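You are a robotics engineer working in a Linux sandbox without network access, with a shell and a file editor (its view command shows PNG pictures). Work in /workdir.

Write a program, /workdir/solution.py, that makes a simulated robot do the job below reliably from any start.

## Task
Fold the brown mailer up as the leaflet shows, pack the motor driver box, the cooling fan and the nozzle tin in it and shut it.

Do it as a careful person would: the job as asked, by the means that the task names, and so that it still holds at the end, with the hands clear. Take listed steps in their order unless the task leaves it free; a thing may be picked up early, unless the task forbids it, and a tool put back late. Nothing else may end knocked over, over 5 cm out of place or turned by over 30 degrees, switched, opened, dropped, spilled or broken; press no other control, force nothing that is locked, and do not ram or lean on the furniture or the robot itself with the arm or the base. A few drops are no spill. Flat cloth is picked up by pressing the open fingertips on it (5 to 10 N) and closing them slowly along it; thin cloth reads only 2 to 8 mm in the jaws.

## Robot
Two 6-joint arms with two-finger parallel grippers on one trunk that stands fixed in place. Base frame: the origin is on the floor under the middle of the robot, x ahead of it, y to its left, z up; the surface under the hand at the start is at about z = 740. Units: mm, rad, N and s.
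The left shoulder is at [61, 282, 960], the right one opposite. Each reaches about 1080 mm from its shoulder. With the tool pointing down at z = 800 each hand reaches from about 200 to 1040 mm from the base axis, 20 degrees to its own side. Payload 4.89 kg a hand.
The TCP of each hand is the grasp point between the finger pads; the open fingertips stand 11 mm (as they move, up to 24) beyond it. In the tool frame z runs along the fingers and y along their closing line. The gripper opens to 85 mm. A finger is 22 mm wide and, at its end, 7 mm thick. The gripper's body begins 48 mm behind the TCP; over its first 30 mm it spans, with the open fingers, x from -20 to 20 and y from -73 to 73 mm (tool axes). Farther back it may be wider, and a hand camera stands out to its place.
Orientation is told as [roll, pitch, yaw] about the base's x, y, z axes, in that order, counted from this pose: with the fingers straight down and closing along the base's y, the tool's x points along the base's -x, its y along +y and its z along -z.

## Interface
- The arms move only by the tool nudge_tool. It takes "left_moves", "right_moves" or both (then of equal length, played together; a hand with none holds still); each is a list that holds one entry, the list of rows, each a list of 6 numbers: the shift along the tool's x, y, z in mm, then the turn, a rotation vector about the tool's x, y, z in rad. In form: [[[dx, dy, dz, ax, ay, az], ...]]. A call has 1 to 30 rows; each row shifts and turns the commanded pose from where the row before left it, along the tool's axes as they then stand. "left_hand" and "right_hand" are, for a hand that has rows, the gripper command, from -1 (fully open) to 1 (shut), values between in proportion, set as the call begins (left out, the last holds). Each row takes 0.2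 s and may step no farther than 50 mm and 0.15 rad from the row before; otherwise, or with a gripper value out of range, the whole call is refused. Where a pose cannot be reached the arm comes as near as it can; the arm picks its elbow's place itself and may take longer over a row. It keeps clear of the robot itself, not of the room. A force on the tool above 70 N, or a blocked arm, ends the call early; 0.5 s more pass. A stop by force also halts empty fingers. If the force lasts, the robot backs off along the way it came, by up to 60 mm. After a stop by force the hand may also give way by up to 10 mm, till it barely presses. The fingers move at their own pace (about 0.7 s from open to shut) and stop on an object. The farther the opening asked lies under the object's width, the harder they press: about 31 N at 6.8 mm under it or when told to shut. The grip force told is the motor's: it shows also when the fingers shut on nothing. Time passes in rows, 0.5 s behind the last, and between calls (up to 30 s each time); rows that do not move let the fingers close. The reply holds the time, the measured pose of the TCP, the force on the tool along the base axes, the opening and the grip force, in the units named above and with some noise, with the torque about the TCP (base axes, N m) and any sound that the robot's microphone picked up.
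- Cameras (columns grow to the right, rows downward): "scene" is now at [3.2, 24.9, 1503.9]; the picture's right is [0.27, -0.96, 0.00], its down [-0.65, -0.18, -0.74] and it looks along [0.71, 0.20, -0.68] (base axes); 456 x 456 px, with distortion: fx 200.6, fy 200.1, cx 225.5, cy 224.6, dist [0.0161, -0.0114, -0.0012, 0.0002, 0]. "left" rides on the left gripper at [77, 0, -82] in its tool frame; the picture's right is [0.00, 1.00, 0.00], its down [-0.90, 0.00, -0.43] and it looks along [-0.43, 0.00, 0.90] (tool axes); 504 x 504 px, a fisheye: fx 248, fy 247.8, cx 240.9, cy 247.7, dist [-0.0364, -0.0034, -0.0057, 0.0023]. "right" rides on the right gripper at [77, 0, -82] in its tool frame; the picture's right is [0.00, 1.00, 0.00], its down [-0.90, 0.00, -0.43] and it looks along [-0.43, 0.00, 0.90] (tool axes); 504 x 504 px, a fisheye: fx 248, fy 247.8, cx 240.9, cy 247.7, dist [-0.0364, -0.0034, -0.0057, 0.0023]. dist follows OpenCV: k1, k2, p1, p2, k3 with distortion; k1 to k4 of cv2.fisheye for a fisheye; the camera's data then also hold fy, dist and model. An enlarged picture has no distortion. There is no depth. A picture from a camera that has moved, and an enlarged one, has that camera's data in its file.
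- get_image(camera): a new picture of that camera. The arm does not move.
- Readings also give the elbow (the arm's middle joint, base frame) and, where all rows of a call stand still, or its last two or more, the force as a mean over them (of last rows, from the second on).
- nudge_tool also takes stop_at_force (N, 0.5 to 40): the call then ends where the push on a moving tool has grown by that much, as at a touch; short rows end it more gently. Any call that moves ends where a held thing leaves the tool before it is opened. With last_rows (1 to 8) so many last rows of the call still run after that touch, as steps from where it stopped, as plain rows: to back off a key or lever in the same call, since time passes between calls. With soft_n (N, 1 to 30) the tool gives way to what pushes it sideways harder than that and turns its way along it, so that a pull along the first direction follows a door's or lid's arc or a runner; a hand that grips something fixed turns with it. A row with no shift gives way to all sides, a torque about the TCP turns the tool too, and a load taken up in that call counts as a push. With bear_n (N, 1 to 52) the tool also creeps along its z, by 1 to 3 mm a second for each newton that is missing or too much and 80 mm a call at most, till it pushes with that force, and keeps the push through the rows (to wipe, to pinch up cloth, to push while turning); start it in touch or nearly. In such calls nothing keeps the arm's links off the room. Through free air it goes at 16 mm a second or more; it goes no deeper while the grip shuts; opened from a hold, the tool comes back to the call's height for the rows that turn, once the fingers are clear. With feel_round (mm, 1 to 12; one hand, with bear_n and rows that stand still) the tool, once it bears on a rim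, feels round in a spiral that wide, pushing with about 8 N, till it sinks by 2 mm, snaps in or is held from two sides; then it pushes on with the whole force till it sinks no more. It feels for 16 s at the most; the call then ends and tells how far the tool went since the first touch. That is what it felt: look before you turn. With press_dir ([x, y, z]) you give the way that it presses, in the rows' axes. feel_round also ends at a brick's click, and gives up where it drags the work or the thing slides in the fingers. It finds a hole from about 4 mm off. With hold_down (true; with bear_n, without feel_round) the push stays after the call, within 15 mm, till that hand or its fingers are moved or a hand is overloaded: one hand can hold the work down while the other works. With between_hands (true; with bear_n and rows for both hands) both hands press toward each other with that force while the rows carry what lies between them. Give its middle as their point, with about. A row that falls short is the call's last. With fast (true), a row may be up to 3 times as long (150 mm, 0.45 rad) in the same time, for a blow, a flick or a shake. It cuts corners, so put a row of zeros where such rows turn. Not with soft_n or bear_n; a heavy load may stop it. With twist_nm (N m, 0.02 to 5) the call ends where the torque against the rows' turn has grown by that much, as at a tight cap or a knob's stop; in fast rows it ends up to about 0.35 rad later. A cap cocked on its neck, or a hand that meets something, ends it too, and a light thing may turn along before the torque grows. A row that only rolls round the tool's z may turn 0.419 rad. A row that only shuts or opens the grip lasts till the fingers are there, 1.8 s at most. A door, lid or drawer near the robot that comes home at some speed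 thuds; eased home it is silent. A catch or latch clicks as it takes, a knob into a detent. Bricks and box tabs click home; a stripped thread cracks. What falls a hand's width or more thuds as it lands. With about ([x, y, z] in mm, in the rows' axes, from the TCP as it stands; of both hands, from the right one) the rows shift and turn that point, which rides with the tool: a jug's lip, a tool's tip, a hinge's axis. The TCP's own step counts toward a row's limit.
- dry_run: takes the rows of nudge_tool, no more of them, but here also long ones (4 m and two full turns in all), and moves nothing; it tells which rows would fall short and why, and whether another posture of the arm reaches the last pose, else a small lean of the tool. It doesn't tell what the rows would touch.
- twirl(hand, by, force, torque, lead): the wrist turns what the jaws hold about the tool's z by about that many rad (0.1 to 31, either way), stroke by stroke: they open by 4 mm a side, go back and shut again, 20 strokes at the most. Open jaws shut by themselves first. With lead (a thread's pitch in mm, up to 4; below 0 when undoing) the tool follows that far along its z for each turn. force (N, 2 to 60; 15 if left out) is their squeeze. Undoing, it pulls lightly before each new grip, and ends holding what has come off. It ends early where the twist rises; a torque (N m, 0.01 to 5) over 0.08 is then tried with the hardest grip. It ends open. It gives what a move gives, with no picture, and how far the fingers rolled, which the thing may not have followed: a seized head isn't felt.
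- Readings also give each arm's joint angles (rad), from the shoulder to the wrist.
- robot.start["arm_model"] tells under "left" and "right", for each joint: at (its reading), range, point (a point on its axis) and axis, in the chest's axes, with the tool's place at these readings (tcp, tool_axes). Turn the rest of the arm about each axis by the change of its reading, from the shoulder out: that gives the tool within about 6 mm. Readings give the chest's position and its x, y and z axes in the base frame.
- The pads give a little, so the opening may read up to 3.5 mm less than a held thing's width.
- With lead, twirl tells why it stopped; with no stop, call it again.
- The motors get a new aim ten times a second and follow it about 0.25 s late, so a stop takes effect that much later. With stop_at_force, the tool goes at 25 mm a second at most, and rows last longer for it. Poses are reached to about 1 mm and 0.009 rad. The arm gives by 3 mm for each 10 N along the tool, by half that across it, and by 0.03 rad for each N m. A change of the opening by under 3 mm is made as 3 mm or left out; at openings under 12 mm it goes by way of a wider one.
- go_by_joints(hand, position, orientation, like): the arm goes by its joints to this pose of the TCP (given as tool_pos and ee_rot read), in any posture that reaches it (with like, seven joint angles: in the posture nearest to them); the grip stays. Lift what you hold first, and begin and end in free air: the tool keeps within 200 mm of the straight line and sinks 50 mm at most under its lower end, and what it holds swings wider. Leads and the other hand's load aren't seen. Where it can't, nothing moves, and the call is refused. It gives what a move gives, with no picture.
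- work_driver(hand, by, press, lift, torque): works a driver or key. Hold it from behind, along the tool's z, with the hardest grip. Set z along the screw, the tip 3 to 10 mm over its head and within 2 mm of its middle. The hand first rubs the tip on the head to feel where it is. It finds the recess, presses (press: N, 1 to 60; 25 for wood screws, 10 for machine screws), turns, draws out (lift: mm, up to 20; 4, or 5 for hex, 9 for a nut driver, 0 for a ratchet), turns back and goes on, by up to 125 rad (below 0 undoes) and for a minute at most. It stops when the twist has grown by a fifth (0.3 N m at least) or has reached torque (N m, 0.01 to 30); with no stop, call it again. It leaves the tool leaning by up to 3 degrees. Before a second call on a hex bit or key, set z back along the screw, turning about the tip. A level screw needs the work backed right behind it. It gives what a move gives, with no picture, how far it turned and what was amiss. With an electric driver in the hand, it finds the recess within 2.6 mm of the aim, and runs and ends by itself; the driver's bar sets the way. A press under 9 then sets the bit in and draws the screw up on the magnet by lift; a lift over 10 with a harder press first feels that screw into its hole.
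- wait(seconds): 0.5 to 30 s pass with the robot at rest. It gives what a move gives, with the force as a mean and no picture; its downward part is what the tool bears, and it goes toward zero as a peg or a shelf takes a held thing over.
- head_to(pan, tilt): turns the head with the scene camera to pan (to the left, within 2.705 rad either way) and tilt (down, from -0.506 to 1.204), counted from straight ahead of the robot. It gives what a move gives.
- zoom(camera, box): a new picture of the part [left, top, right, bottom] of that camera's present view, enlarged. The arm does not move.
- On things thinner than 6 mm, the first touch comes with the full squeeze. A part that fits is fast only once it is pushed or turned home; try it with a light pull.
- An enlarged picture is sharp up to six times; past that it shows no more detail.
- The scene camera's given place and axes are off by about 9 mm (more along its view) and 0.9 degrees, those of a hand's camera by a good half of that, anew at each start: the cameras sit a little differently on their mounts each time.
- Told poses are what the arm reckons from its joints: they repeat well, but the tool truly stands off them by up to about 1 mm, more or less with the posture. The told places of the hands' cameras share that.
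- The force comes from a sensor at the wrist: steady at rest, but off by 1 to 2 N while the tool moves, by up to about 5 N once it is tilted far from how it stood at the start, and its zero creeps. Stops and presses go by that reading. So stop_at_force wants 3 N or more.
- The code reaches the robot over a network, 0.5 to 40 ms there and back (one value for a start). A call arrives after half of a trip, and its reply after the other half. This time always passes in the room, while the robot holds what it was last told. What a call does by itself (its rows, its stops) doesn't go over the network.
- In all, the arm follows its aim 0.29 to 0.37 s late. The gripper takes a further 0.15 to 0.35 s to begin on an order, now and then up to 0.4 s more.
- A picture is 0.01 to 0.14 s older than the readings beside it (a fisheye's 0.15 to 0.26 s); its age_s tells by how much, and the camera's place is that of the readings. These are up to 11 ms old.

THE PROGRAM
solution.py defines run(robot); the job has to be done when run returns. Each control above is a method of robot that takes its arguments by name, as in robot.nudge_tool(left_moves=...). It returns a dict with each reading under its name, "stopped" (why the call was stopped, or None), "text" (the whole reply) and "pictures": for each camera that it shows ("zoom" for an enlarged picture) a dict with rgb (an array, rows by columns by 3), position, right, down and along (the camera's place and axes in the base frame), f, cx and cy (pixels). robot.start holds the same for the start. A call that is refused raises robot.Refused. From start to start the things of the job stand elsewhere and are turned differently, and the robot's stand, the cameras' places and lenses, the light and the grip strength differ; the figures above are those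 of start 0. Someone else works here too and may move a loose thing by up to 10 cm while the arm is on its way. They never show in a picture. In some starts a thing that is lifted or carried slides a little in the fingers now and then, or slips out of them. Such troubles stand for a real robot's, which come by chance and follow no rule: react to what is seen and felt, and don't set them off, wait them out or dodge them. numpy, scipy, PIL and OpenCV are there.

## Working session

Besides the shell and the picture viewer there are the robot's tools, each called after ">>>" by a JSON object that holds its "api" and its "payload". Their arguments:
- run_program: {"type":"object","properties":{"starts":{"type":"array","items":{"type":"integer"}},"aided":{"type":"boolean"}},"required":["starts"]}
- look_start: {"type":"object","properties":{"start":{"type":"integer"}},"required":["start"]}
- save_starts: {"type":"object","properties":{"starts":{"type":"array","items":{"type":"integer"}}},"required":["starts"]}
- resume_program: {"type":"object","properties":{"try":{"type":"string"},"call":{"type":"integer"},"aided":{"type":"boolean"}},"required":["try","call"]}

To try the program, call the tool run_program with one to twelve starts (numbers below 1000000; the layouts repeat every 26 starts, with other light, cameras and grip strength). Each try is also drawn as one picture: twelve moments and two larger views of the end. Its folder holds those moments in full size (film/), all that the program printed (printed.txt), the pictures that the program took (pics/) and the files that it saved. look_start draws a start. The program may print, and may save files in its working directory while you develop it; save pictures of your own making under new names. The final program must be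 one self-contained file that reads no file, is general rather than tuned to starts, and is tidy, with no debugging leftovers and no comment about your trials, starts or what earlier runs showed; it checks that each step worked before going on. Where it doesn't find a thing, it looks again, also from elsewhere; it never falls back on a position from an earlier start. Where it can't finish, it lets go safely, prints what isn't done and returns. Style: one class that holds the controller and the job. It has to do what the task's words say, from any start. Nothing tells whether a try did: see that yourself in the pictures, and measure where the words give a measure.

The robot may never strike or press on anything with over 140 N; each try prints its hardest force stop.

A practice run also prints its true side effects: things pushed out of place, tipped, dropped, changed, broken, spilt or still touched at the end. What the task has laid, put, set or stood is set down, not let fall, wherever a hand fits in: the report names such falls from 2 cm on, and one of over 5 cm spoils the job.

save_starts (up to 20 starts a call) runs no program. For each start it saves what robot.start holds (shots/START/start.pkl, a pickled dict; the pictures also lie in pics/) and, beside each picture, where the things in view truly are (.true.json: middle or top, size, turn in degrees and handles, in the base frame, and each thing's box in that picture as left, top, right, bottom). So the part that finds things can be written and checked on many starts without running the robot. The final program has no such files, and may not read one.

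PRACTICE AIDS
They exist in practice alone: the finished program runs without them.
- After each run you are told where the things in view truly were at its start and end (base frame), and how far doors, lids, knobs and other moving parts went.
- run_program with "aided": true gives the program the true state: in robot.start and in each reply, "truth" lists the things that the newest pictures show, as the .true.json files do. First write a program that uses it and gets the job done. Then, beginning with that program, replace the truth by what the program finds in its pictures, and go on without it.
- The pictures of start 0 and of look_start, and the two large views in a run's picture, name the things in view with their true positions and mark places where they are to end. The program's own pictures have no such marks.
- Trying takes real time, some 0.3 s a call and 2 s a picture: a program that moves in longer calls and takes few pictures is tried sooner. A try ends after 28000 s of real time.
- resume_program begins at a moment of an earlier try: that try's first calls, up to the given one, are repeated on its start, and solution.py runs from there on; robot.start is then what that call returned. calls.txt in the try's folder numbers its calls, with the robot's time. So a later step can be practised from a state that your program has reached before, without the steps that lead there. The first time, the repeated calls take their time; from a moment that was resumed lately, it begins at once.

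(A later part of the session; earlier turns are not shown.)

View /tmp/m_scene.png

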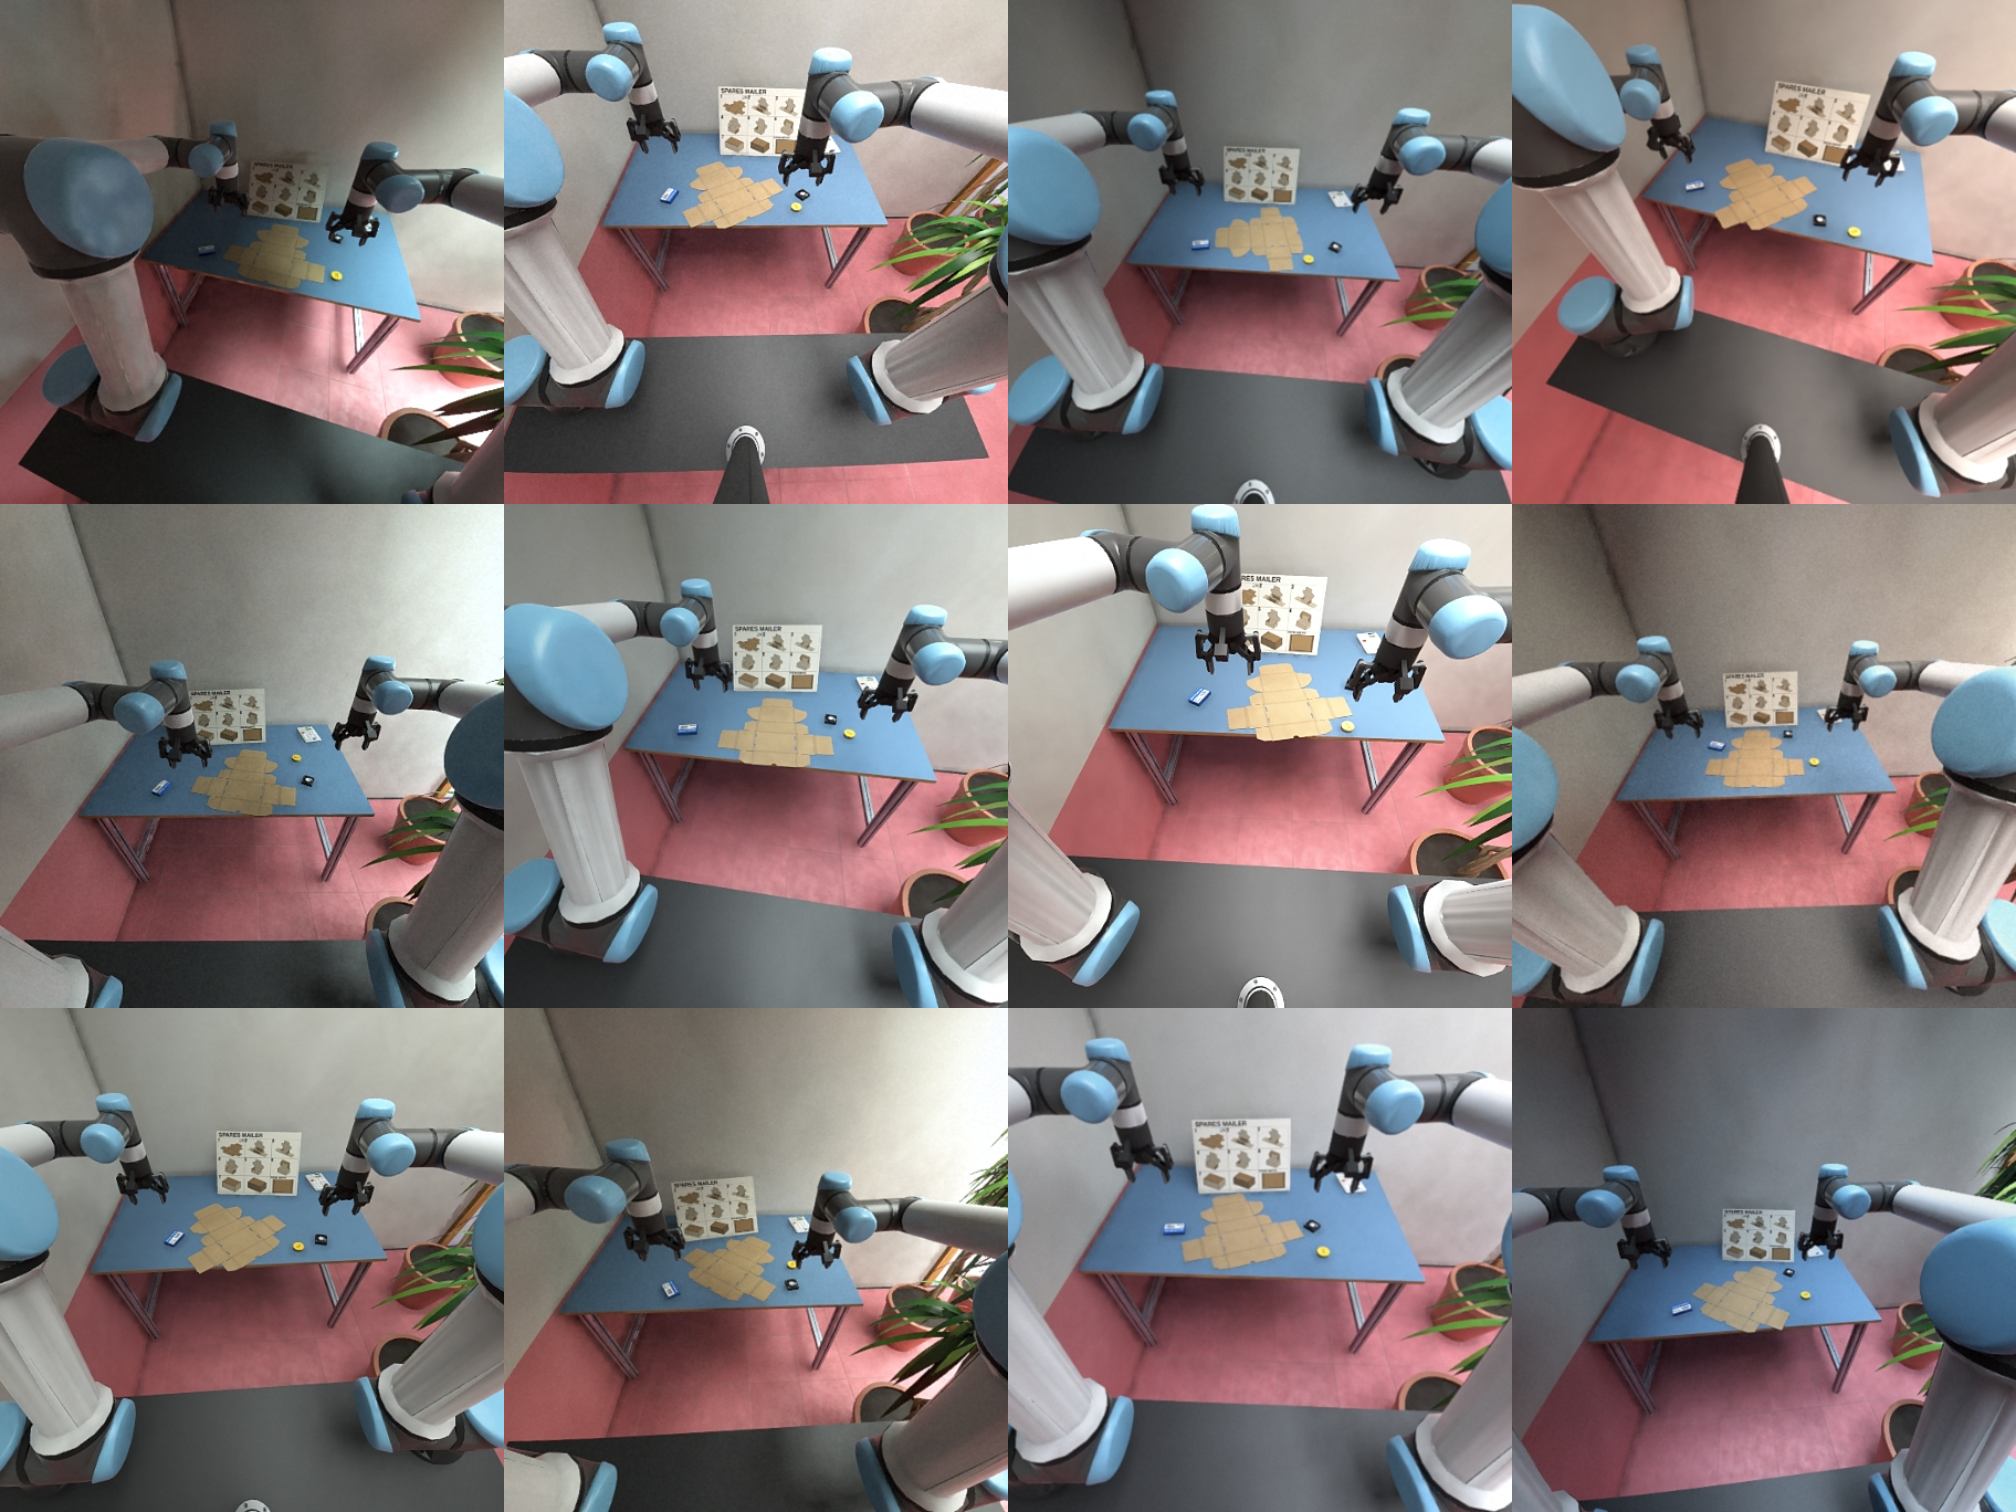

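View /tmp/m_left.png

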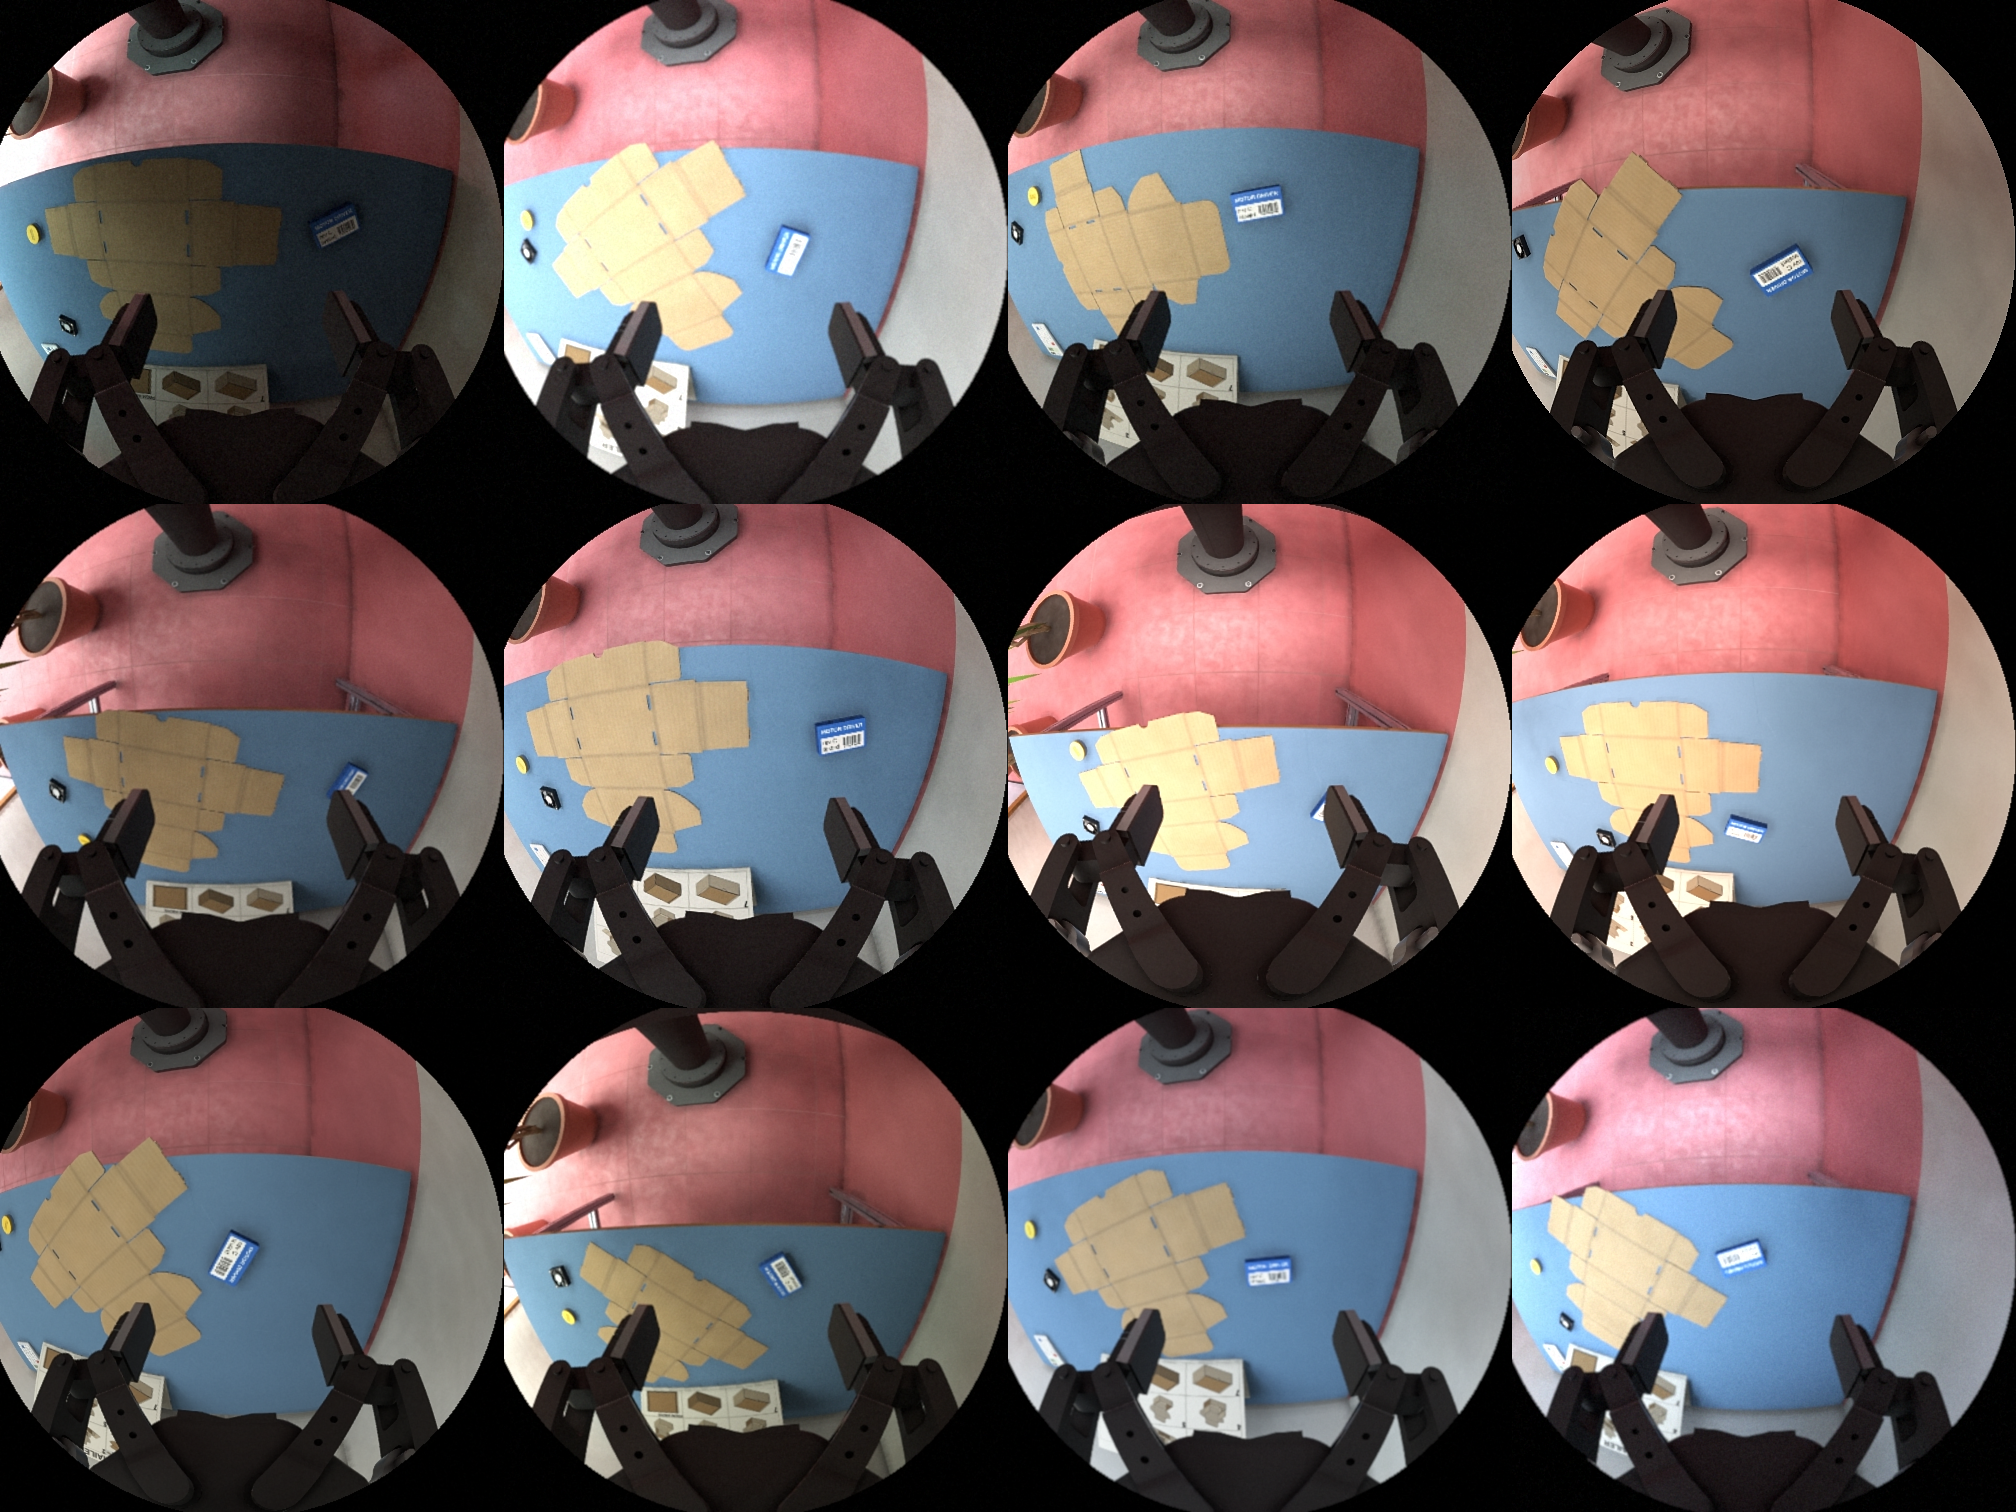

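```bash
cd /workdir; cat > solution.py <<'E'
import numpy as np, json
def run(robot):
    print(json.dumps(robot.start.get('truth'))[:9000])
    r=robot.zoom(camera='scene', box=[190,70,300,150])
    print(r['text']); print({k:(v if k!='rgb' else v.shape) for k,v in r['pictures']['zoom'].items()})
    r=robot.zoom(camera='scene', box=[150,130,270,220])
    print(dir(robot))
E
```

```text
(no output)
```

>>> {"api": "run_program", "payload": {"starts": [1], "aided": true}}

```text
start 1: the program ran to its end; ended at 0 s after 2 calls; force stops 0; side effects: none; picture: runs/004_start1/film.png
truly, at the start (base frame, mm): brown mailer middle [769.0, 45.0, 741.0], turned -61.0 degrees; motor driver box middle [794.0, 341.0, 748.0], turned 162.0 degrees; brown mailer inside top [772.0, 47.0, 743.0], turned -61.0 degrees; cooling fan middle [801.0, -265.0, 748.0], turned 129.0 degrees; nozzle tin middle [719.0, -225.0, 748.0], turned -152.0 degrees; brown mailer left inner wall middle [672.0, 218.0, 741.0], turned to 0.0 degrees (shut 90.0, open 0.0); brown mailer left wall top middle [690.0, 185.0, 741.0], turned to 0.0 degrees (shut 90.0, open 0.0); brown mailer left outer wall middle [709.0, 152.0, 741.0], turned to -0.0 degrees (shut 90.0, open 0.0); brown mailer left back ear middle [793.0, 185.0, 741.0], turned to 0.0 degrees (shut 90.0, open 0.0); brown mailer left front ear middle [637.0, 97.0, 741.0], turned to -0.0 degrees (shut 90.0, open 0.0); brown mailer left lid wing middle [876.0, 222.0, 741.0], turned to 0.0 degrees (shut 90.0, open 0.0); brown mailer right front ear middle [744.0, -95.0, 741.0], turned to -0.0 degrees (shut 90.0, open 0.0); brown mailer front wall middle [689.0, 1.0, 741.0], turned to 0.0 degrees (shut 90.0, open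 0.0); brown mailer back wall middle [848.0, 89.0, 741.0], turned to -0.0 degrees (shut 90.0, open 0.0); brown mailer lid middle [926.0, 133.0, 741.0], turned to -0.0 degrees (shut 90.0, open 0.0); brown mailer right outer wall middle [829.0, -63.0, 741.0], turned to -0.0 degrees (shut 90.0, open 0.0)
truly, at the end (base frame, mm): brown mailer middle [769.0, 45.0, 741.0], turned -61.0 degrees; motor driver box middle [794.0, 341.0, 748.0], turned 162.0 degrees; brown mailer inside top [772.0, 47.0, 743.0], turned -61.0 degrees; cooling fan middle [801.0, -265.0, 748.0], turned 129.0 degrees; nozzle tin middle [719.0, -225.0, 748.0], turned -152.0 degrees; brown mailer left inner wall middle [672.0, 218.0, 741.0], turned to 0.0 degrees (shut 90.0, open 0.0); brown mailer left wall top middle [690.0, 185.0, 741.0], turned to 0.0 degrees (shut 90.0, open 0.0); brown mailer left outer wall middle [709.0, 152.0, 741.0], turned to -0.0 degrees (shut 90.0, open 0.0); brown mailer left back ear middle [793.0, 185.0, 741.0], turned to 0.0 degrees (shut 90.0, open 0.0); brown mailer left front ear middle [637.0, 97.0, 741.0], turned to -0.0 degrees (shut 90.0, open 0.0); brown mailer left lid wing middle [876.0, 222.0, 741.0], turned to 0.0 degrees (shut 90.0, open 0.0); brown mailer right front ear middle [744.0, -95.0, 741.0], turned to -0.0 degrees (shut 90.0, open 0.0); brown mailer front wall middle [689.0, 1.0, 741.0], turned to 0.0 degrees (shut 90.0, open 0.0); brown mailer back wall middle [848.0, 89.0, 741.0], turned to -0.0 degrees (shut 90.0, open 0.0); brown mailer lid middle [926.0, 133.0, 741.0], turned to -0.0 degrees (shut 90.0, open 0.0); brown mailer right outer wall middle [829.0, -63.0, 741.0], turned to -0.0 degrees (shut 90.0, open 0.0)
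truly, parts that move: brown mailer left inner wall turns from 90 (shut) to 0 (open) degrees: 0 at the start, 0 to 0 on the way, 0 at the end; brown mailer left wall top turns from 90 (shut) to 0 (open) degrees: 0 at the start, 0 to 0 on the way, 0 at the end; brown mailer left outer wall turns from 90 (shut) to 0 (open) degrees: -0 at the start, -0 to -0 on the way, -0 at the end; brown mailer left back ear turns from 90 (shut) to 0 (open) degrees: 0 at the start, 0 to 0 on the way, 0 at the end; brown mailer left front ear turns from 90 (shut) to 0 (open) degrees: -0 at the start, -0 to -0 on the way, -0 at the end; brown mailer left lid wing turns from 90 (shut) to 0 (open) degrees: 0 at the start, 0 to 0 on the way, 0 at the end; brown mailer right front ear turns from 90 (shut) to 0 (open) degrees: -0 at the start, -0 to -0 on the way, -0 at the end; brown mailer front wall turns from 90 (shut) to 0 (open) degrees: 0 at the start, 0 to 0 on the way, 0 at the end
axis": [0.87, 0.49, 0.0], "pivot": [726.0, 122.0, 741.0], "now": -0.0, "shut_open": [90.0, 0.0]}, {"name": "brown mailer left back ear", "centre": [793.0, 185.0, 741.0], "handles": [[780.0, 200.0, 741.0]], "moves": "turns", "axis": [0.87, 0.49, 0.0], "pivot": [807.0, 164.0, 741.0], "now": 0.0, "shut_open": [90.0, 0.0]}, {"name": "brown mailer left front ear", "centre": [637.0, 97.0, 741.0], "handles": [[631.0, 116.0, 741.0]], "moves": "turns", "axis": [0.87, 0.49, 0.0], "pivot": [647.0, 74.0, 741.0], "now": -0.0, "shut_open": [90.0, 0.0]}, {"name": "brown mailer left lid wing", "centre": [876.0, 222.0, 741.0], "handles": [[873.0, 251.0, 741.0]], "moves": "turns", "axis": [0.87, 0.49, 0.0], "pivot": [887.0, 199.0, 741.0], "now": 0.0, "shut_open": [90.0, 0.0]}, {"name": "brown mailer right front ear", "centre":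 [744.0, -95.0, 741.0], "handles": [[757.0, -110.0, 741.0]], "moves": "turns", "axis": [-0.87, -0.49, 0.0], "pivot": [730.0, -74.0, 741.0], "now": -0.0, "shut_open": [90.0, 0.0]}, {"name": "brown mailer front wall", "centre": [689.0, 1.0, 741.0], "moves": "turns", "axis": [-0.49, 0.87, 0.0], "pivot": [719.0, 17.0, 741.0], "now": 0.0, "shut_open": [90.0, 0.0]}, {"name": "brown mailer back wall", "centre": [848.0, 89.0, 741.0], "moves": "turns", "axis": [0.49, -0.87, 0.0], "pivot": [818.0, 72.0, 741.0], "now": -0.0, "shut_open": [90.0, 0.0]}, {"name": "brown mailer lid", "centre": [926.0, 133.0, 741.0], "moves": "turns", "axis": [0.49, -0.87, 0.0], "pivot": [878.0, 106.0, 741.0], "now": -0.0, "shut_open": [90.0, 0.0]}, {"name": "brown mailer right outer wall", "centre": [829.0, -63.0, 741.0], "moves": "turns", "axis": [-0.87, -0.49, 0.0], "pivot": [812.0, -32.0, 741.0], "now": -0.0, "shut_open": [90.0, 0.0]}]
4.16 times; it has an f, cx and cy of its own
{'position': array([  -6.5,   -1.5, 1485.2]), 'right': array([-0.0186, -0.9998,  0.    ]), 'down': array([-0.8188,  0.0152, -0.5739]), 'along': array([ 0.5738, -0.0107, -0.8189]), 'f': 876.9, 'cx': 147.4, 'cy': 702.8, 'age_s': 0.029, 'rgb': (456, 456, 3)}
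['Refused', '__class__', '__delattr__', '__dict__', '__dir__', '__doc__', '__eq__', '__firstlineno__', '__format__', '__ge__', '__getattr__', '__getattribute__', '__getstate__', '__gt__', '__hash__', '__init__', '__init_subclass__', '__le__', '__lt__', '__module__', '__ne__', '__new__', '__reduce__', '__reduce_ex__', '__repr__', '__setattr__', '__sizeof__', '__static_attributes__', '__str__', '__subclasshook__', '__weakref__', '_answer', '_n', 'start']
```

```bash
cd /workdir; ls -R runs/004_start1; cat runs/004_start1/printed.txt | head -c 1500; cat runs/004_start1/calls.txt
```

```text
runs/004_start1:
calls.txt
film
film.png
pics
printed.txt
solution.py

runs/004_start1/film:
00_0s.png
01_0s.png
02_0s.png
03_0s.png
04_0s.png
05_0s.png
06_0s.png
07_0s.png
08_0s.png
09_0s.png
10_0s.png
11_0s.png

runs/004_start1/pics:
000_left.json
000_left.png
000_right.json
000_right.png
000_scene.json
000_scene.png
001_zoom.json
001_zoom.png
002_zoom.json
002_zoom.png
[{"name": "brown mailer", "centre": [769.0, 45.0, 741.0], "size": [176.0, 113.0, 3.0], "yaw": -61.0, "tilt": 0, "foot_top_z": [740.0, 743.0]}, {"name": "motor driver box", "centre": [794.0, 341.0, 748.0], "size": [82.0, 50.0, 17.0], "yaw": 162.0, "tilt": 0, "foot_top_z": [740.0, 757.0]}, {"name": "brown mailer inside", "top": [772.0, 47.0, 743.0], "size": [132.0, 86.0], "yaw": -61.0}, {"name": "cooling fan", "centre": [801.0, -265.0, 748.0], "size": [50.0, 50.0, 16.0], "yaw": 129.0, "tilt": 0, "foot_top_z": [740.0, 756.0]}, {"name": "nozzle tin", "centre": [719.0, -225.0, 748.0], "size": [45.0, 45.0, 16.0], "yaw": -152.0, "tilt": 0, "foot_top_z": [740.0, 756.0]}, {"name": "brown mailer left inner wall", "centre": [672.0, 218.0, 741.0], "handles": [[659.0, 241.0, 741.0]], "moves": "turns", "axis": [0.87, 0.49, 0.0], "pivot":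 [689.0, 188.0, 741.0], "now": 0.0, "shut_open": [90.0, 0.0]}, {"name": "brown mailer left wall top", "centre": [690.0, 185.0, 741.0], "moves": "turns", "axis": [0.87, 0.49, 0.0], "pivot": [692.0, 182.0, 741.0], "now": 0.0, "shut_open": [90.0, 0.0]}, {"name": "brown mailer left outer wall", "centre": [709.0, 152.0, 741.0], "moves": "turns", "axis": [0.87, 0.49, 0.0], "pivot": [726.0, 122.0, 741.0], "now": -0.0, "shut_open": [90.0, 0.0]}, {"name": "brown mailer left back ear", "centre": [793.0, 185.0, 741.0], "handles": [[780.0, 200.0, 741.0]], "moves": "turns", "axis": [0.87, 0.49, 0.0], "pivot": [807.0, 164.0, 741.0], "now": 0.0, "shut_open": [90.0, 0.0]},1 0.1 s zoom
2 0.1 s zoom
```

```bash
cd /workdir; cat > solution.py <<'E'
import numpy as np, json
def run(robot):
    for y in (76,96,116):
      for x in (192,219,246):
        r=robot.zoom(camera='scene', box=[x,y+3,x+30,y+33])
E
python3 -c "
import cv2
a=cv2.imread('runs/004_start1/pics/001_zoom.png');b=cv2.imread('runs/004_start1/pics/002_zoom.png')
import numpy as np
cv2.imwrite('/tmp/a.png',cv2.resize(np.hstack([a,b]),None,fx=2,fy=2,interpolation=cv2.INTER_CUBIC))"
```

```text
(no output)
```

View /tmp/a.png

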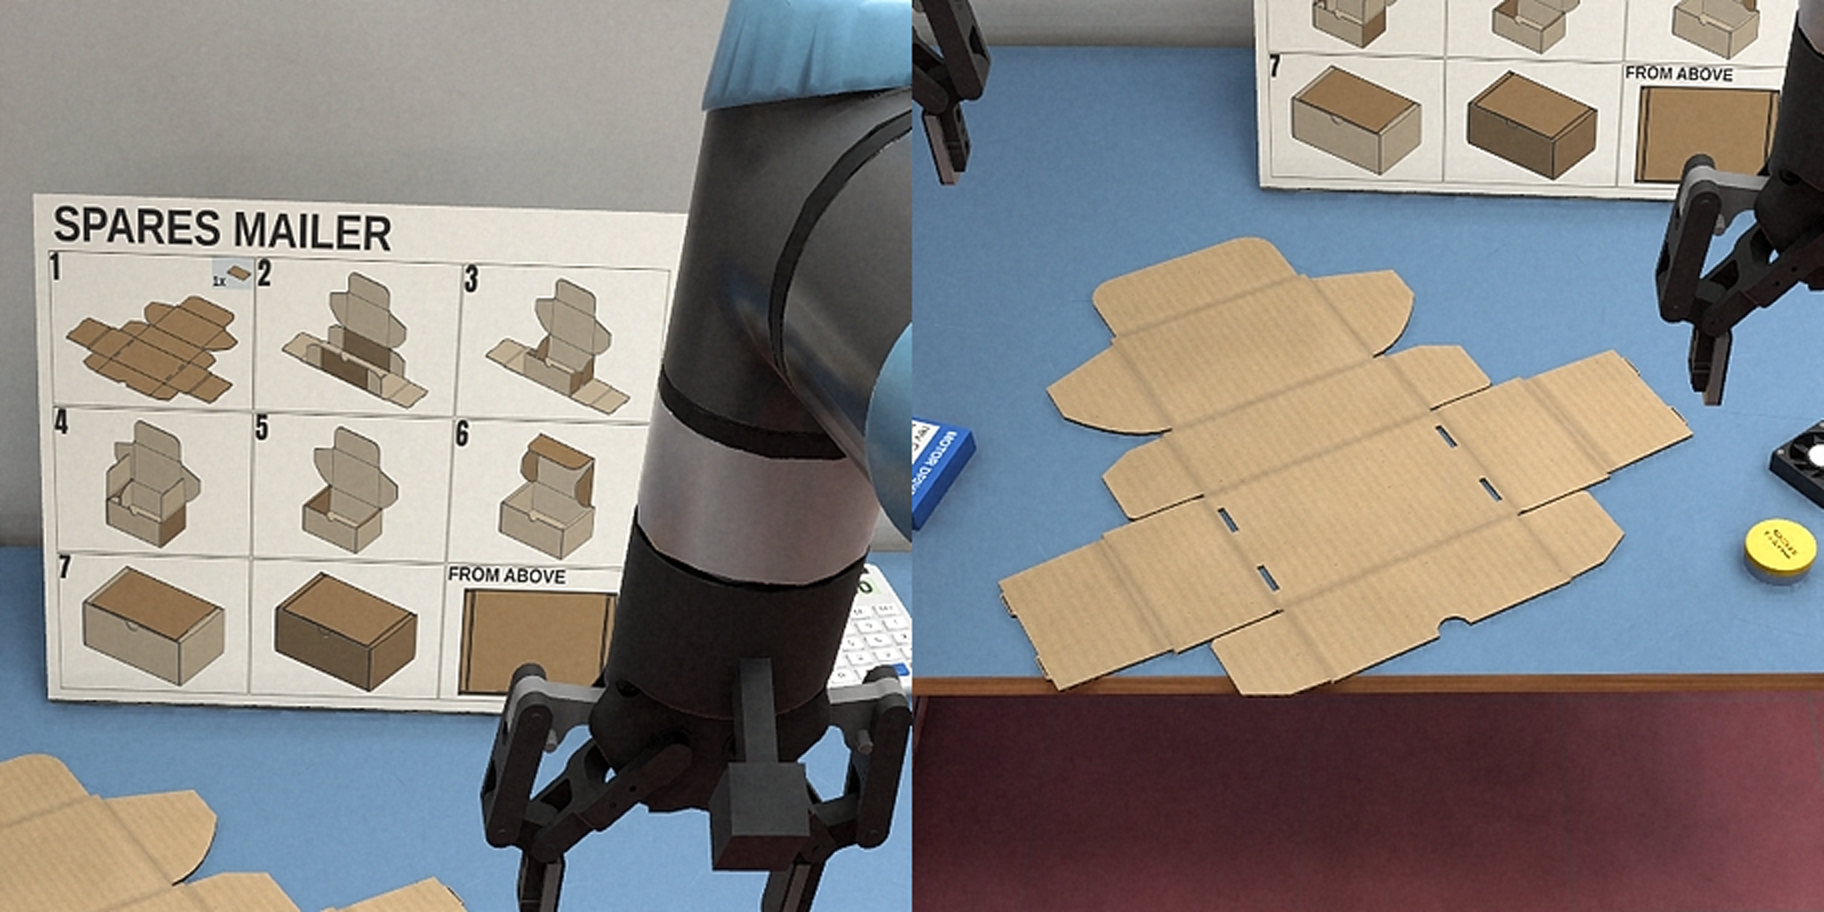

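```bash
mkdir -p /workdir/dev; cd /workdir; cat > dev/lib.py <<'E'
import numpy as np, json, math, cv2, pickle
from scipy.spatial.transform import Rotation as Rot
np.set_printoptions(precision=1, suppress=True, linewidth=200)
R0=np.diag([-1.,1,-1])
D=math.pi/180
def rx(a): return Rot.from_rotvec([a*D,0,0]).as_matrix()
def ry(a): return Rot.from_rotvec([0,a*D,0]).as_matrix()
def rz(a): return Rot.from_rotvec([0,0,a*D]).as_matrix()
def V(*a): return np.array(a,float)
class Bot:
    def __init__(s,robot):
        s.r=robot; s.last=robot.start; s.T={}
        s.upd(robot.start)
    def upd(s,r):
        if 'left_tool_pos' in r: s.last=r
        for t in r.get('truth',[]) or []: s.T[t['name'].replace('brown mailer ','')]=t
        s.fresh=[t['name'].replace('brown mailer ','') for t in r.get('truth',[]) or []]
        return r
    def pose(s,h):
        return np.array(s.last[h+'_tool_pos']), Rot.from_euler('xyz',s.last[h+'_ee_rot']).as_matrix()@R0
    def rows(s,h,path,step=40,ang=0.14,n=None):
        p,R=s.pose(h); out=[]
        for q,Q in path:
            if Q is None: Q=R
            rv=Rot.from_matrix(R.T@Q).as_rotvec()
            k=n or max(1,int(math.ceil(max(np.linalg.norm(q-p)/step,np.linalg.norm(rv)/ang))))
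            d=(q-p)/k
            for i in range(k):
                out.append([*(R.T@d),*(rv/k)]); R=R@Rot.from_rotvec(rv/k).as_matrix()
            p=q
        return [[float(x) for x in r] for r in out]
    def go(s,left=None,right=None,step=40,ang=0.14,lg=None,rg=None,**kw):
        rs={h:s.rows(h,p,step,ang) for h,p in (('left',left),('right',right)) if p is not None}
        n=max(len(v) for v in rs.values())
        for h in rs: rs[h]+= [[0.]*6]*(n-len(rs[h]))
        for i in range(0,n,30):
            a={h+'_moves':[v[i:i+30]] for h,v in rs.items()}
            if lg is not None: a['left_hand']=lg
            if rg is not None: a['right_hand']=rg
            r=s.upd(s.r.nudge_tool(**a,**kw))
            if r['stopped']: print('STOP',r['stopped']); break
        return r
    def mv(s,h,*path,g=None,**kw):
        return s.go(**{h:list(path),h[0]+'g':g},**kw)
    def grip(s,h,w,n=1):
        return s.upd(s.r.nudge_tool(**{h+'_moves':[[[0.]*6]*n],h+'_hand':1-2*w/85}))
    def show(s,h,tag=''):
        l=s.last
        print(tag,'t=%.1f'%l['time_s'],h[0],np.array(l[h+'_tool_pos']),np.array(l[h+'_ee_rot'])/D,'F',np.array(l[h+'_wrist_force']),'w',l[h+'_gripper_width'],l[h+'_gripper_force'])
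    def angles(s):
        ab=lambda n:''.join(w[0] for w in n.split()) if len(n.split())>1 else n
        m=s.T.get('brown mailer',{})
        print('   ',m.get('centre'),m.get('yaw'),m.get('tilt'),{ab(n):round(s.T[n]['now']) for n in sorted(s.fresh) if 'now' in s.T[n] and abs(s.T[n]['now'])>0.7})
E
cat > dev/e1.py <<'E'
def run(robot):
    b=Bot(robot)
    r=b.go(left=[(V(760,32,1000),R0)],right=[(V(600,-400,1000),R0)])
    print(r['text']); print(r.keys()); print(r.get('pictures',{}).keys())
    b.show('left'); b.show('right')
    b.upd(robot.get_image(camera='left'))
    b.mv('left',(V(820,32,960),R0@ry(25.4)))
    b.show('left')
    b.upd(robot.get_image(camera='left'))
    for box in ([120,120,360,360],[30,100,200,270],[290,100,460,270]):
        b.upd(robot.zoom(camera='left',box=box))
    b.upd(robot.get_image(camera='scene'))
    print(b.T.keys())
    for k,v in b.T.items(): print(k,v)
    for box in ([205,105,250,150],[235,105,280,150],[205,128,250,173],[235,128,280,173]):
        b.upd(robot.zoom(camera='scene',box=box))
E
cat dev/lib.py dev/e1.py > solution.py
```

```text
(no output)
```

>>> {"api": "run_program", "payload": {"starts": [5], "aided": true}}

```text
start 5: the program ran to its end; ended at 4 s after 12 calls; force stops 0; side effects: none; picture: runs/005_start5/film.png
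truly, at the start (base frame, mm): brown mailer middle [739.0, 32.0, 741.0], turned -87.0 degrees; motor driver box middle [756.0, 411.0, 748.0], turned 102.0 degrees; brown mailer inside top [743.0, 32.0, 743.0], turned -87.0 degrees; cooling fan middle [908.0, -200.0, 748.0], turned -96.0 degrees; nozzle tin middle [820.0, -271.0, 748.0], turned 49.0 degrees; brown mailer left inner wall middle [730.0, 230.0, 741.0], turned to 0.0 degrees (shut 90.0, open 0.0); brown mailer left wall top middle [732.0, 193.0, 741.0], turned to 0.0 degrees (shut 90.0, open 0.0); brown mailer left outer wall middle [733.0, 155.0, 741.0], turned to -0.0 degrees (shut 90.0, open 0.0); brown mailer right inner wall middle [748.0, -166.0, 741.0], turned to 0.0 degrees (shut 90.0, open 0.0); brown mailer left front ear middle [644.0, 138.0, 741.0], turned to -0.0 degrees (shut 90.0, open 0.0); brown mailer right wall top middle [746.0, -129.0, 741.0], turned to 0.0 degrees (shut 90.0, open 0.0); brown mailer right front ear middle [654.0, -82.0, 741.0], turned to -0.0 degrees (shut 90.0, open 0.0); brown mailer left back ear middle [824.0, 146.0, 741.0], turned to 0.0 degrees (shut 90.0, open 0.0); brown mailer right outer wall middle [744.0, -91.0, 741.0], turned to -0.0 degrees (shut 90.0, open 0.0); brown mailer front wall middle [648.0, 28.0, 741.0], turned to -0.0 degrees (shut 90.0, open 0.0); brown mailer left lid wing middle [914.0, 143.0, 741.0], turned to 0.0 degrees (shut 90.0, open 0.0)
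truly, at the end (base frame, mm): brown mailer middle [739.0, 32.0, 741.0], turned -87.0 degrees; motor driver box middle [756.0, 411.0, 748.0], turned 102.0 degrees; brown mailer inside top [743.0, 32.0, 743.0], turned -87.0 degrees; cooling fan middle [908.0, -200.0, 748.0], turned -96.0 degrees; nozzle tin middle [820.0, -271.0, 748.0], turned 49.0 degrees; brown mailer back wall middle [830.0, 36.0, 741.0], turned to -0.0 degrees (shut 90.0, open 0.0); brown mailer right back ear middle [833.0, -74.0, 741.0], turned to 0.0 degrees (shut 90.0, open 0.0); brown mailer left back ear middle [824.0, 146.0, 741.0], turned to 0.0 degrees (shut 90.0, open 0.0); brown mailer lid middle [919.0, 40.0, 741.0], turned to -0.0 degrees (shut 90.0, open 0.0); brown mailer right outer wall middle [744.0, -91.0, 741.0], turned to -0.0 degrees (shut 90.0, open 0.0); brown mailer left outer wall middle [733.0, 155.0, 741.0], turned to -0.0 degrees (shut 90.0, open 0.0); brown mailer front wall middle [648.0, 28.0, 741.0], turned to -0.0 degrees (shut 90.0, open 0.0); brown mailer right lid wing middle [924.0, -62.0, 741.0], turned to 0.0 degrees (shut 90.0, open 0.0); brown mailer left lid wing middle [914.0, 143.0, 741.0], turned to 0.0 degrees (shut 90.0, open 0.0); brown mailer right wall top middle [746.0, -129.0, 741.0], turned to 0.0 degrees (shut 90.0, open 0.0); brown mailer left wall top middle [732.0, 193.0, 741.0], turned to 0.0 degrees (shut 90.0, open 0.0)
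truly, parts that move: brown mailer left inner wall turns from 90 (shut) to 0 (open) degrees: 0 at the start, 0 to 0 on the way, 0 at the end; brown mailer left wall top turns from 90 (shut) to 0 (open) degrees: 0 at the start, 0 to 0 on the way, 0 at the end; brown mailer left outer wall turns from 90 (shut) to 0 (open) degrees: -0 at the start, -0 to -0 on the way, -0 at the end; brown mailer right inner wall turns from 90 (shut) to 0 (open) degrees: 0 at the start, 0 to 0 on the way, 0 at the end; brown mailer left front ear turns from 90 (shut) to 0 (open) degrees: -0 at the start, -0 to -0 on the way, -0 at the end; brown mailer right wall top turns from 90 (shut) to 0 (open) degrees: 0 at the start, 0 to 0 on the way, 0 at the end; brown mailer right front ear turns from 90 (shut) to 0 (open) degrees: -0 at the start, -0 to -0 on the way, -0 at the end; brown mailer left back ear turns from 90 (shut) to 0 (open) degrees: 0 at the start, 0 to 0 on the way, 0 at the end
-0.04, 0.0], 'pivot': [746.0, -132.0, 741.0], 'now': 0.0, 'shut_open': [90.0, 0.0]}
left front ear {'name': 'brown mailer left front ear', 'centre': [644.0, 138.0, 741.0], 'handles': [[647.0, 157.0, 741.0]], 'moves': 'turns', 'axis': [1.0, 0.04, 0.0], 'pivot': [643.0, 113.0, 741.0], 'now': -0.0, 'shut_open': [90.0, 0.0]}
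right wall top {'name': 'brown mailer right wall top', 'centre': [746.0, -129.0, 741.0], 'moves': 'turns', 'axis': [-1.0, -0.04, 0.0], 'pivot': [746.0, -125.0, 741.0], 'now': 0.0, 'shut_open': [90.0, 0.0]}
right front ear {'name': 'brown mailer right front ear', 'centre': [654.0, -82.0, 741.0], 'handles': [[659.0, -101.0, 741.0]], 'moves': 'turns', 'axis': [-1.0, -0.04, 0.0], 'pivot': [651.0, -57.0, 741.0], 'now': -0.0, 'shut_open': [90.0, 0.0]}
left back ear {'name': 'brown mailer left back ear', 'centre': [824.0, 146.0, 741.0], 'handles': [[819.0, 165.0, 741.0]], 'moves': 'turns', 'axis': [1.0, 0.04, 0.0], 'pivot': [827.0, 121.0, 741.0], 'now': 0.0, 'shut_open': [90.0, 0.0]}
right outer wall {'name': 'brown mailer right outer wall', 'centre': [744.0, -91.0, 741.0], 'moves': 'turns', 'axis': [-1.0, -0.04, 0.0], 'pivot': [743.0, -56.0, 741.0], 'now': -0.0, 'shut_open': [90.0, 0.0]}
front wall {'name': 'brown mailer front wall', 'centre': [648.0, 28.0, 741.0], 'moves': 'turns', 'axis': [-0.04, 1.0, 0.0], 'pivot': [683.0, 29.0, 741.0], 'now': -0.0, 'shut_open': [90.0, 0.0]}
left lid wing {'name': 'brown mailer left lid wing', 'centre': [914.0, 143.0, 741.0], 'handles': [[924.0, 169.0, 741.0]], 'moves': 'turns', 'axis': [1.0, 0.04, 0.0], 'pivot': [914.0, 117.0, 741.0], 'now': 0.0, 'shut_open': [90.0, 0.0]}
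back wall {'name': 'brown mailer back wall', 'centre': [830.0, 36.0, 741.0], 'moves': 'turns', 'axis': [0.04, -1.0, 0.0], 'pivot': [795.0, 35.0, 741.0], 'now': -0.0, 'shut_open': [90.0, 0.0]}
right back ear {'name': 'brown mailer right back ear', 'centre': [833.0, -74.0, 741.0], 'handles': [[830.0, -93.0, 741.0]], 'moves': 'turns', 'axis': [-1.0, -0.04, 0.0], 'pivot': [834.0, -49.0, 741.0], 'now': 0.0, 'shut_open': [90.0, 0.0]}
lid {'name': 'brown mailer lid', 'centre': [919.0, 40.0, 741.0], 'moves': 'turns', 'axis': [0.04, -1.0, 0.0], 'pivot': [864.0, 38.0, 741.0], 'now': -0.0, 'shut_open': [90.0, 0.0]}
right lid wing {'name': 'brown mailer right lid wing', 'centre': [924.0, -62.0, 741.0], 'handles': [[936.0, -88.0, 741.0]], 'moves': 'turns', 'axis': [-1.0, -0.04, 0.0], 'pivot': [921.0, -37.0, 741.0], 'now': 0.0, 'shut_open': [90.0, 0.0]}
```

```bash
cd /workdir; head -c 1800 runs/005_start5/printed.txt; ls runs/005_start5/pics; cat > dev/mont.py <<'E'
import sys,cv2,numpy as np
# usage: mont.py out cols size files...
out,cols,size=sys.argv[1],int(sys.argv[2]),int(sys.argv[3])
ims=[]
for f in sys.argv[4:]:
    im=cv2.imread(f); h,w=im.shape[:2]; k=size/max(h,w)
    im=cv2.resize(im,None,fx=k,fy=k,interpolation=cv2.INTER_CUBIC if k>1 else cv2.INTER_AREA)
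    cv2.putText(im,f.split('/')[-1][:-4],(3,14),0,0.45,(0,255,0),1)
    ims.append(im)
H=max(i.shape[0] for i in ims); W=max(i.shape[1] for i in ims)
ims=[cv2.copyMakeBorder(i,0,H-i.shape[0],0,W-i.shape[1],0) for i in ims]
while len(ims)%cols: ims.append(ims[0]*0)
cv2.imwrite(out,np.vstack([np.hstack(ims[i:i+cols]) for i in range(0,len(ims),cols)]))
E
P=runs/005_start5/pics; python3 dev/mont.py /tmp/a.png 3 504 $P/00[4-7]_*.png $P/01[0-2]_zoom.png $P/009_zoom.png
```

```text
time_s: 2.1
left_tool_pos: [759.7, 31.9, 999.8]
left_ee_rot: [0.0, 0.0, 0.0]
left_wrist_force: [-0.4, -0.1, -0.6]
left_ft_torque: [0.01, -0.04, -0.01]
left_gripper_width: 85.1
left_gripper_force: 0.0
left_joint angles: [0.339, 0.775, 0.0, 0.85, 1.625, 1.571, 0.337]
left_elbow: [337.8, 315.1, 1263.1]
right_tool_pos: [600.0, -400.0, 1000.2]
right_ee_rot: [0.0, 0.0, 0.0]
right_wrist_force: [0.0, 1.3, 1.1]
right_ft_torque: [-0.17, 0.01, 0.01]
right_gripper_width: 85.1
right_gripper_force: 0.1
right_joint angles: [-0.213, 0.134, 0.0, 1.799, 1.934, 1.571, -0.213]
right_elbow: [117.0, -425.0, 1381.2]
left joints allow a turn about the tool's z of: [3.316, -2.618]
right joints allow a turn about the tool's z of: [3.142, -2.793]
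chest position: [-0.1, -0.1, 959.9]
chest axes: [[1.0, -0.0002, 0.0], [0.0002, 1.0, -0.0001], [0.0, 0.0001, 1.0]]
head pan, tilt: [0.138, 0.833]
dict_keys(['stopped', 'text', 'time_s', 'left_tool_pos', 'left_ee_rot', 'left_wrist_force', 'left_ft_torque', 'left_gripper_width', 'left_gripper_force', 'left_joint angles', 'left_elbow', 'right_tool_pos', 'right_ee_rot', 'right_wrist_force', 'right_ft_torque', 'right_gripper_width', 'right_gripper_force', 'right_joint angles', 'right_elbow', "left joints allow a turn about the tool's z of", "right joints allow a turn about the tool's z of", 'chest position', 'chest axes', 'head pan, tilt', 'truth', 'pictures'])
dict_keys([])
 t=2.1 l [759.7  31.9 999.8] [0. 0. 0.] F [-0.4 -0.1 -0.6] w 85.1 0.0
 t=2.1 r [ 600.  -400.  1000.2] [0. 0. 0.] F [0.  1.3 1.1] w 85.1 0.1
 t=3.5 l [791.1  32.5 977.9] [-0.2 13.3  0. ] F [ 0.3  0.8 -0.1] w 85.1 0.0
dict_keys(['brown mailer', 'motor driver box', 'inside', 'cooling fan', 'nozzle tin', 'left inner wall', 'left wall top', 'left outer wall', 'right inner wall', 'left front ear000_left.json
000_left.png
000_right.json
000_right.png
000_scene.json
000_scene.png
002_left.json
002_left.png
004_left.json
004_left.png
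005_zoom.json
005_zoom.png
006_zoom.json
006_zoom.png
007_zoom.json
007_zoom.png
008_scene.json
008_scene.png
009_zoom.json
009_zoom.png
010_zoom.json
010_zoom.png
011_zoom.json
011_zoom.png
012_zoom.json
012_zoom.png
```

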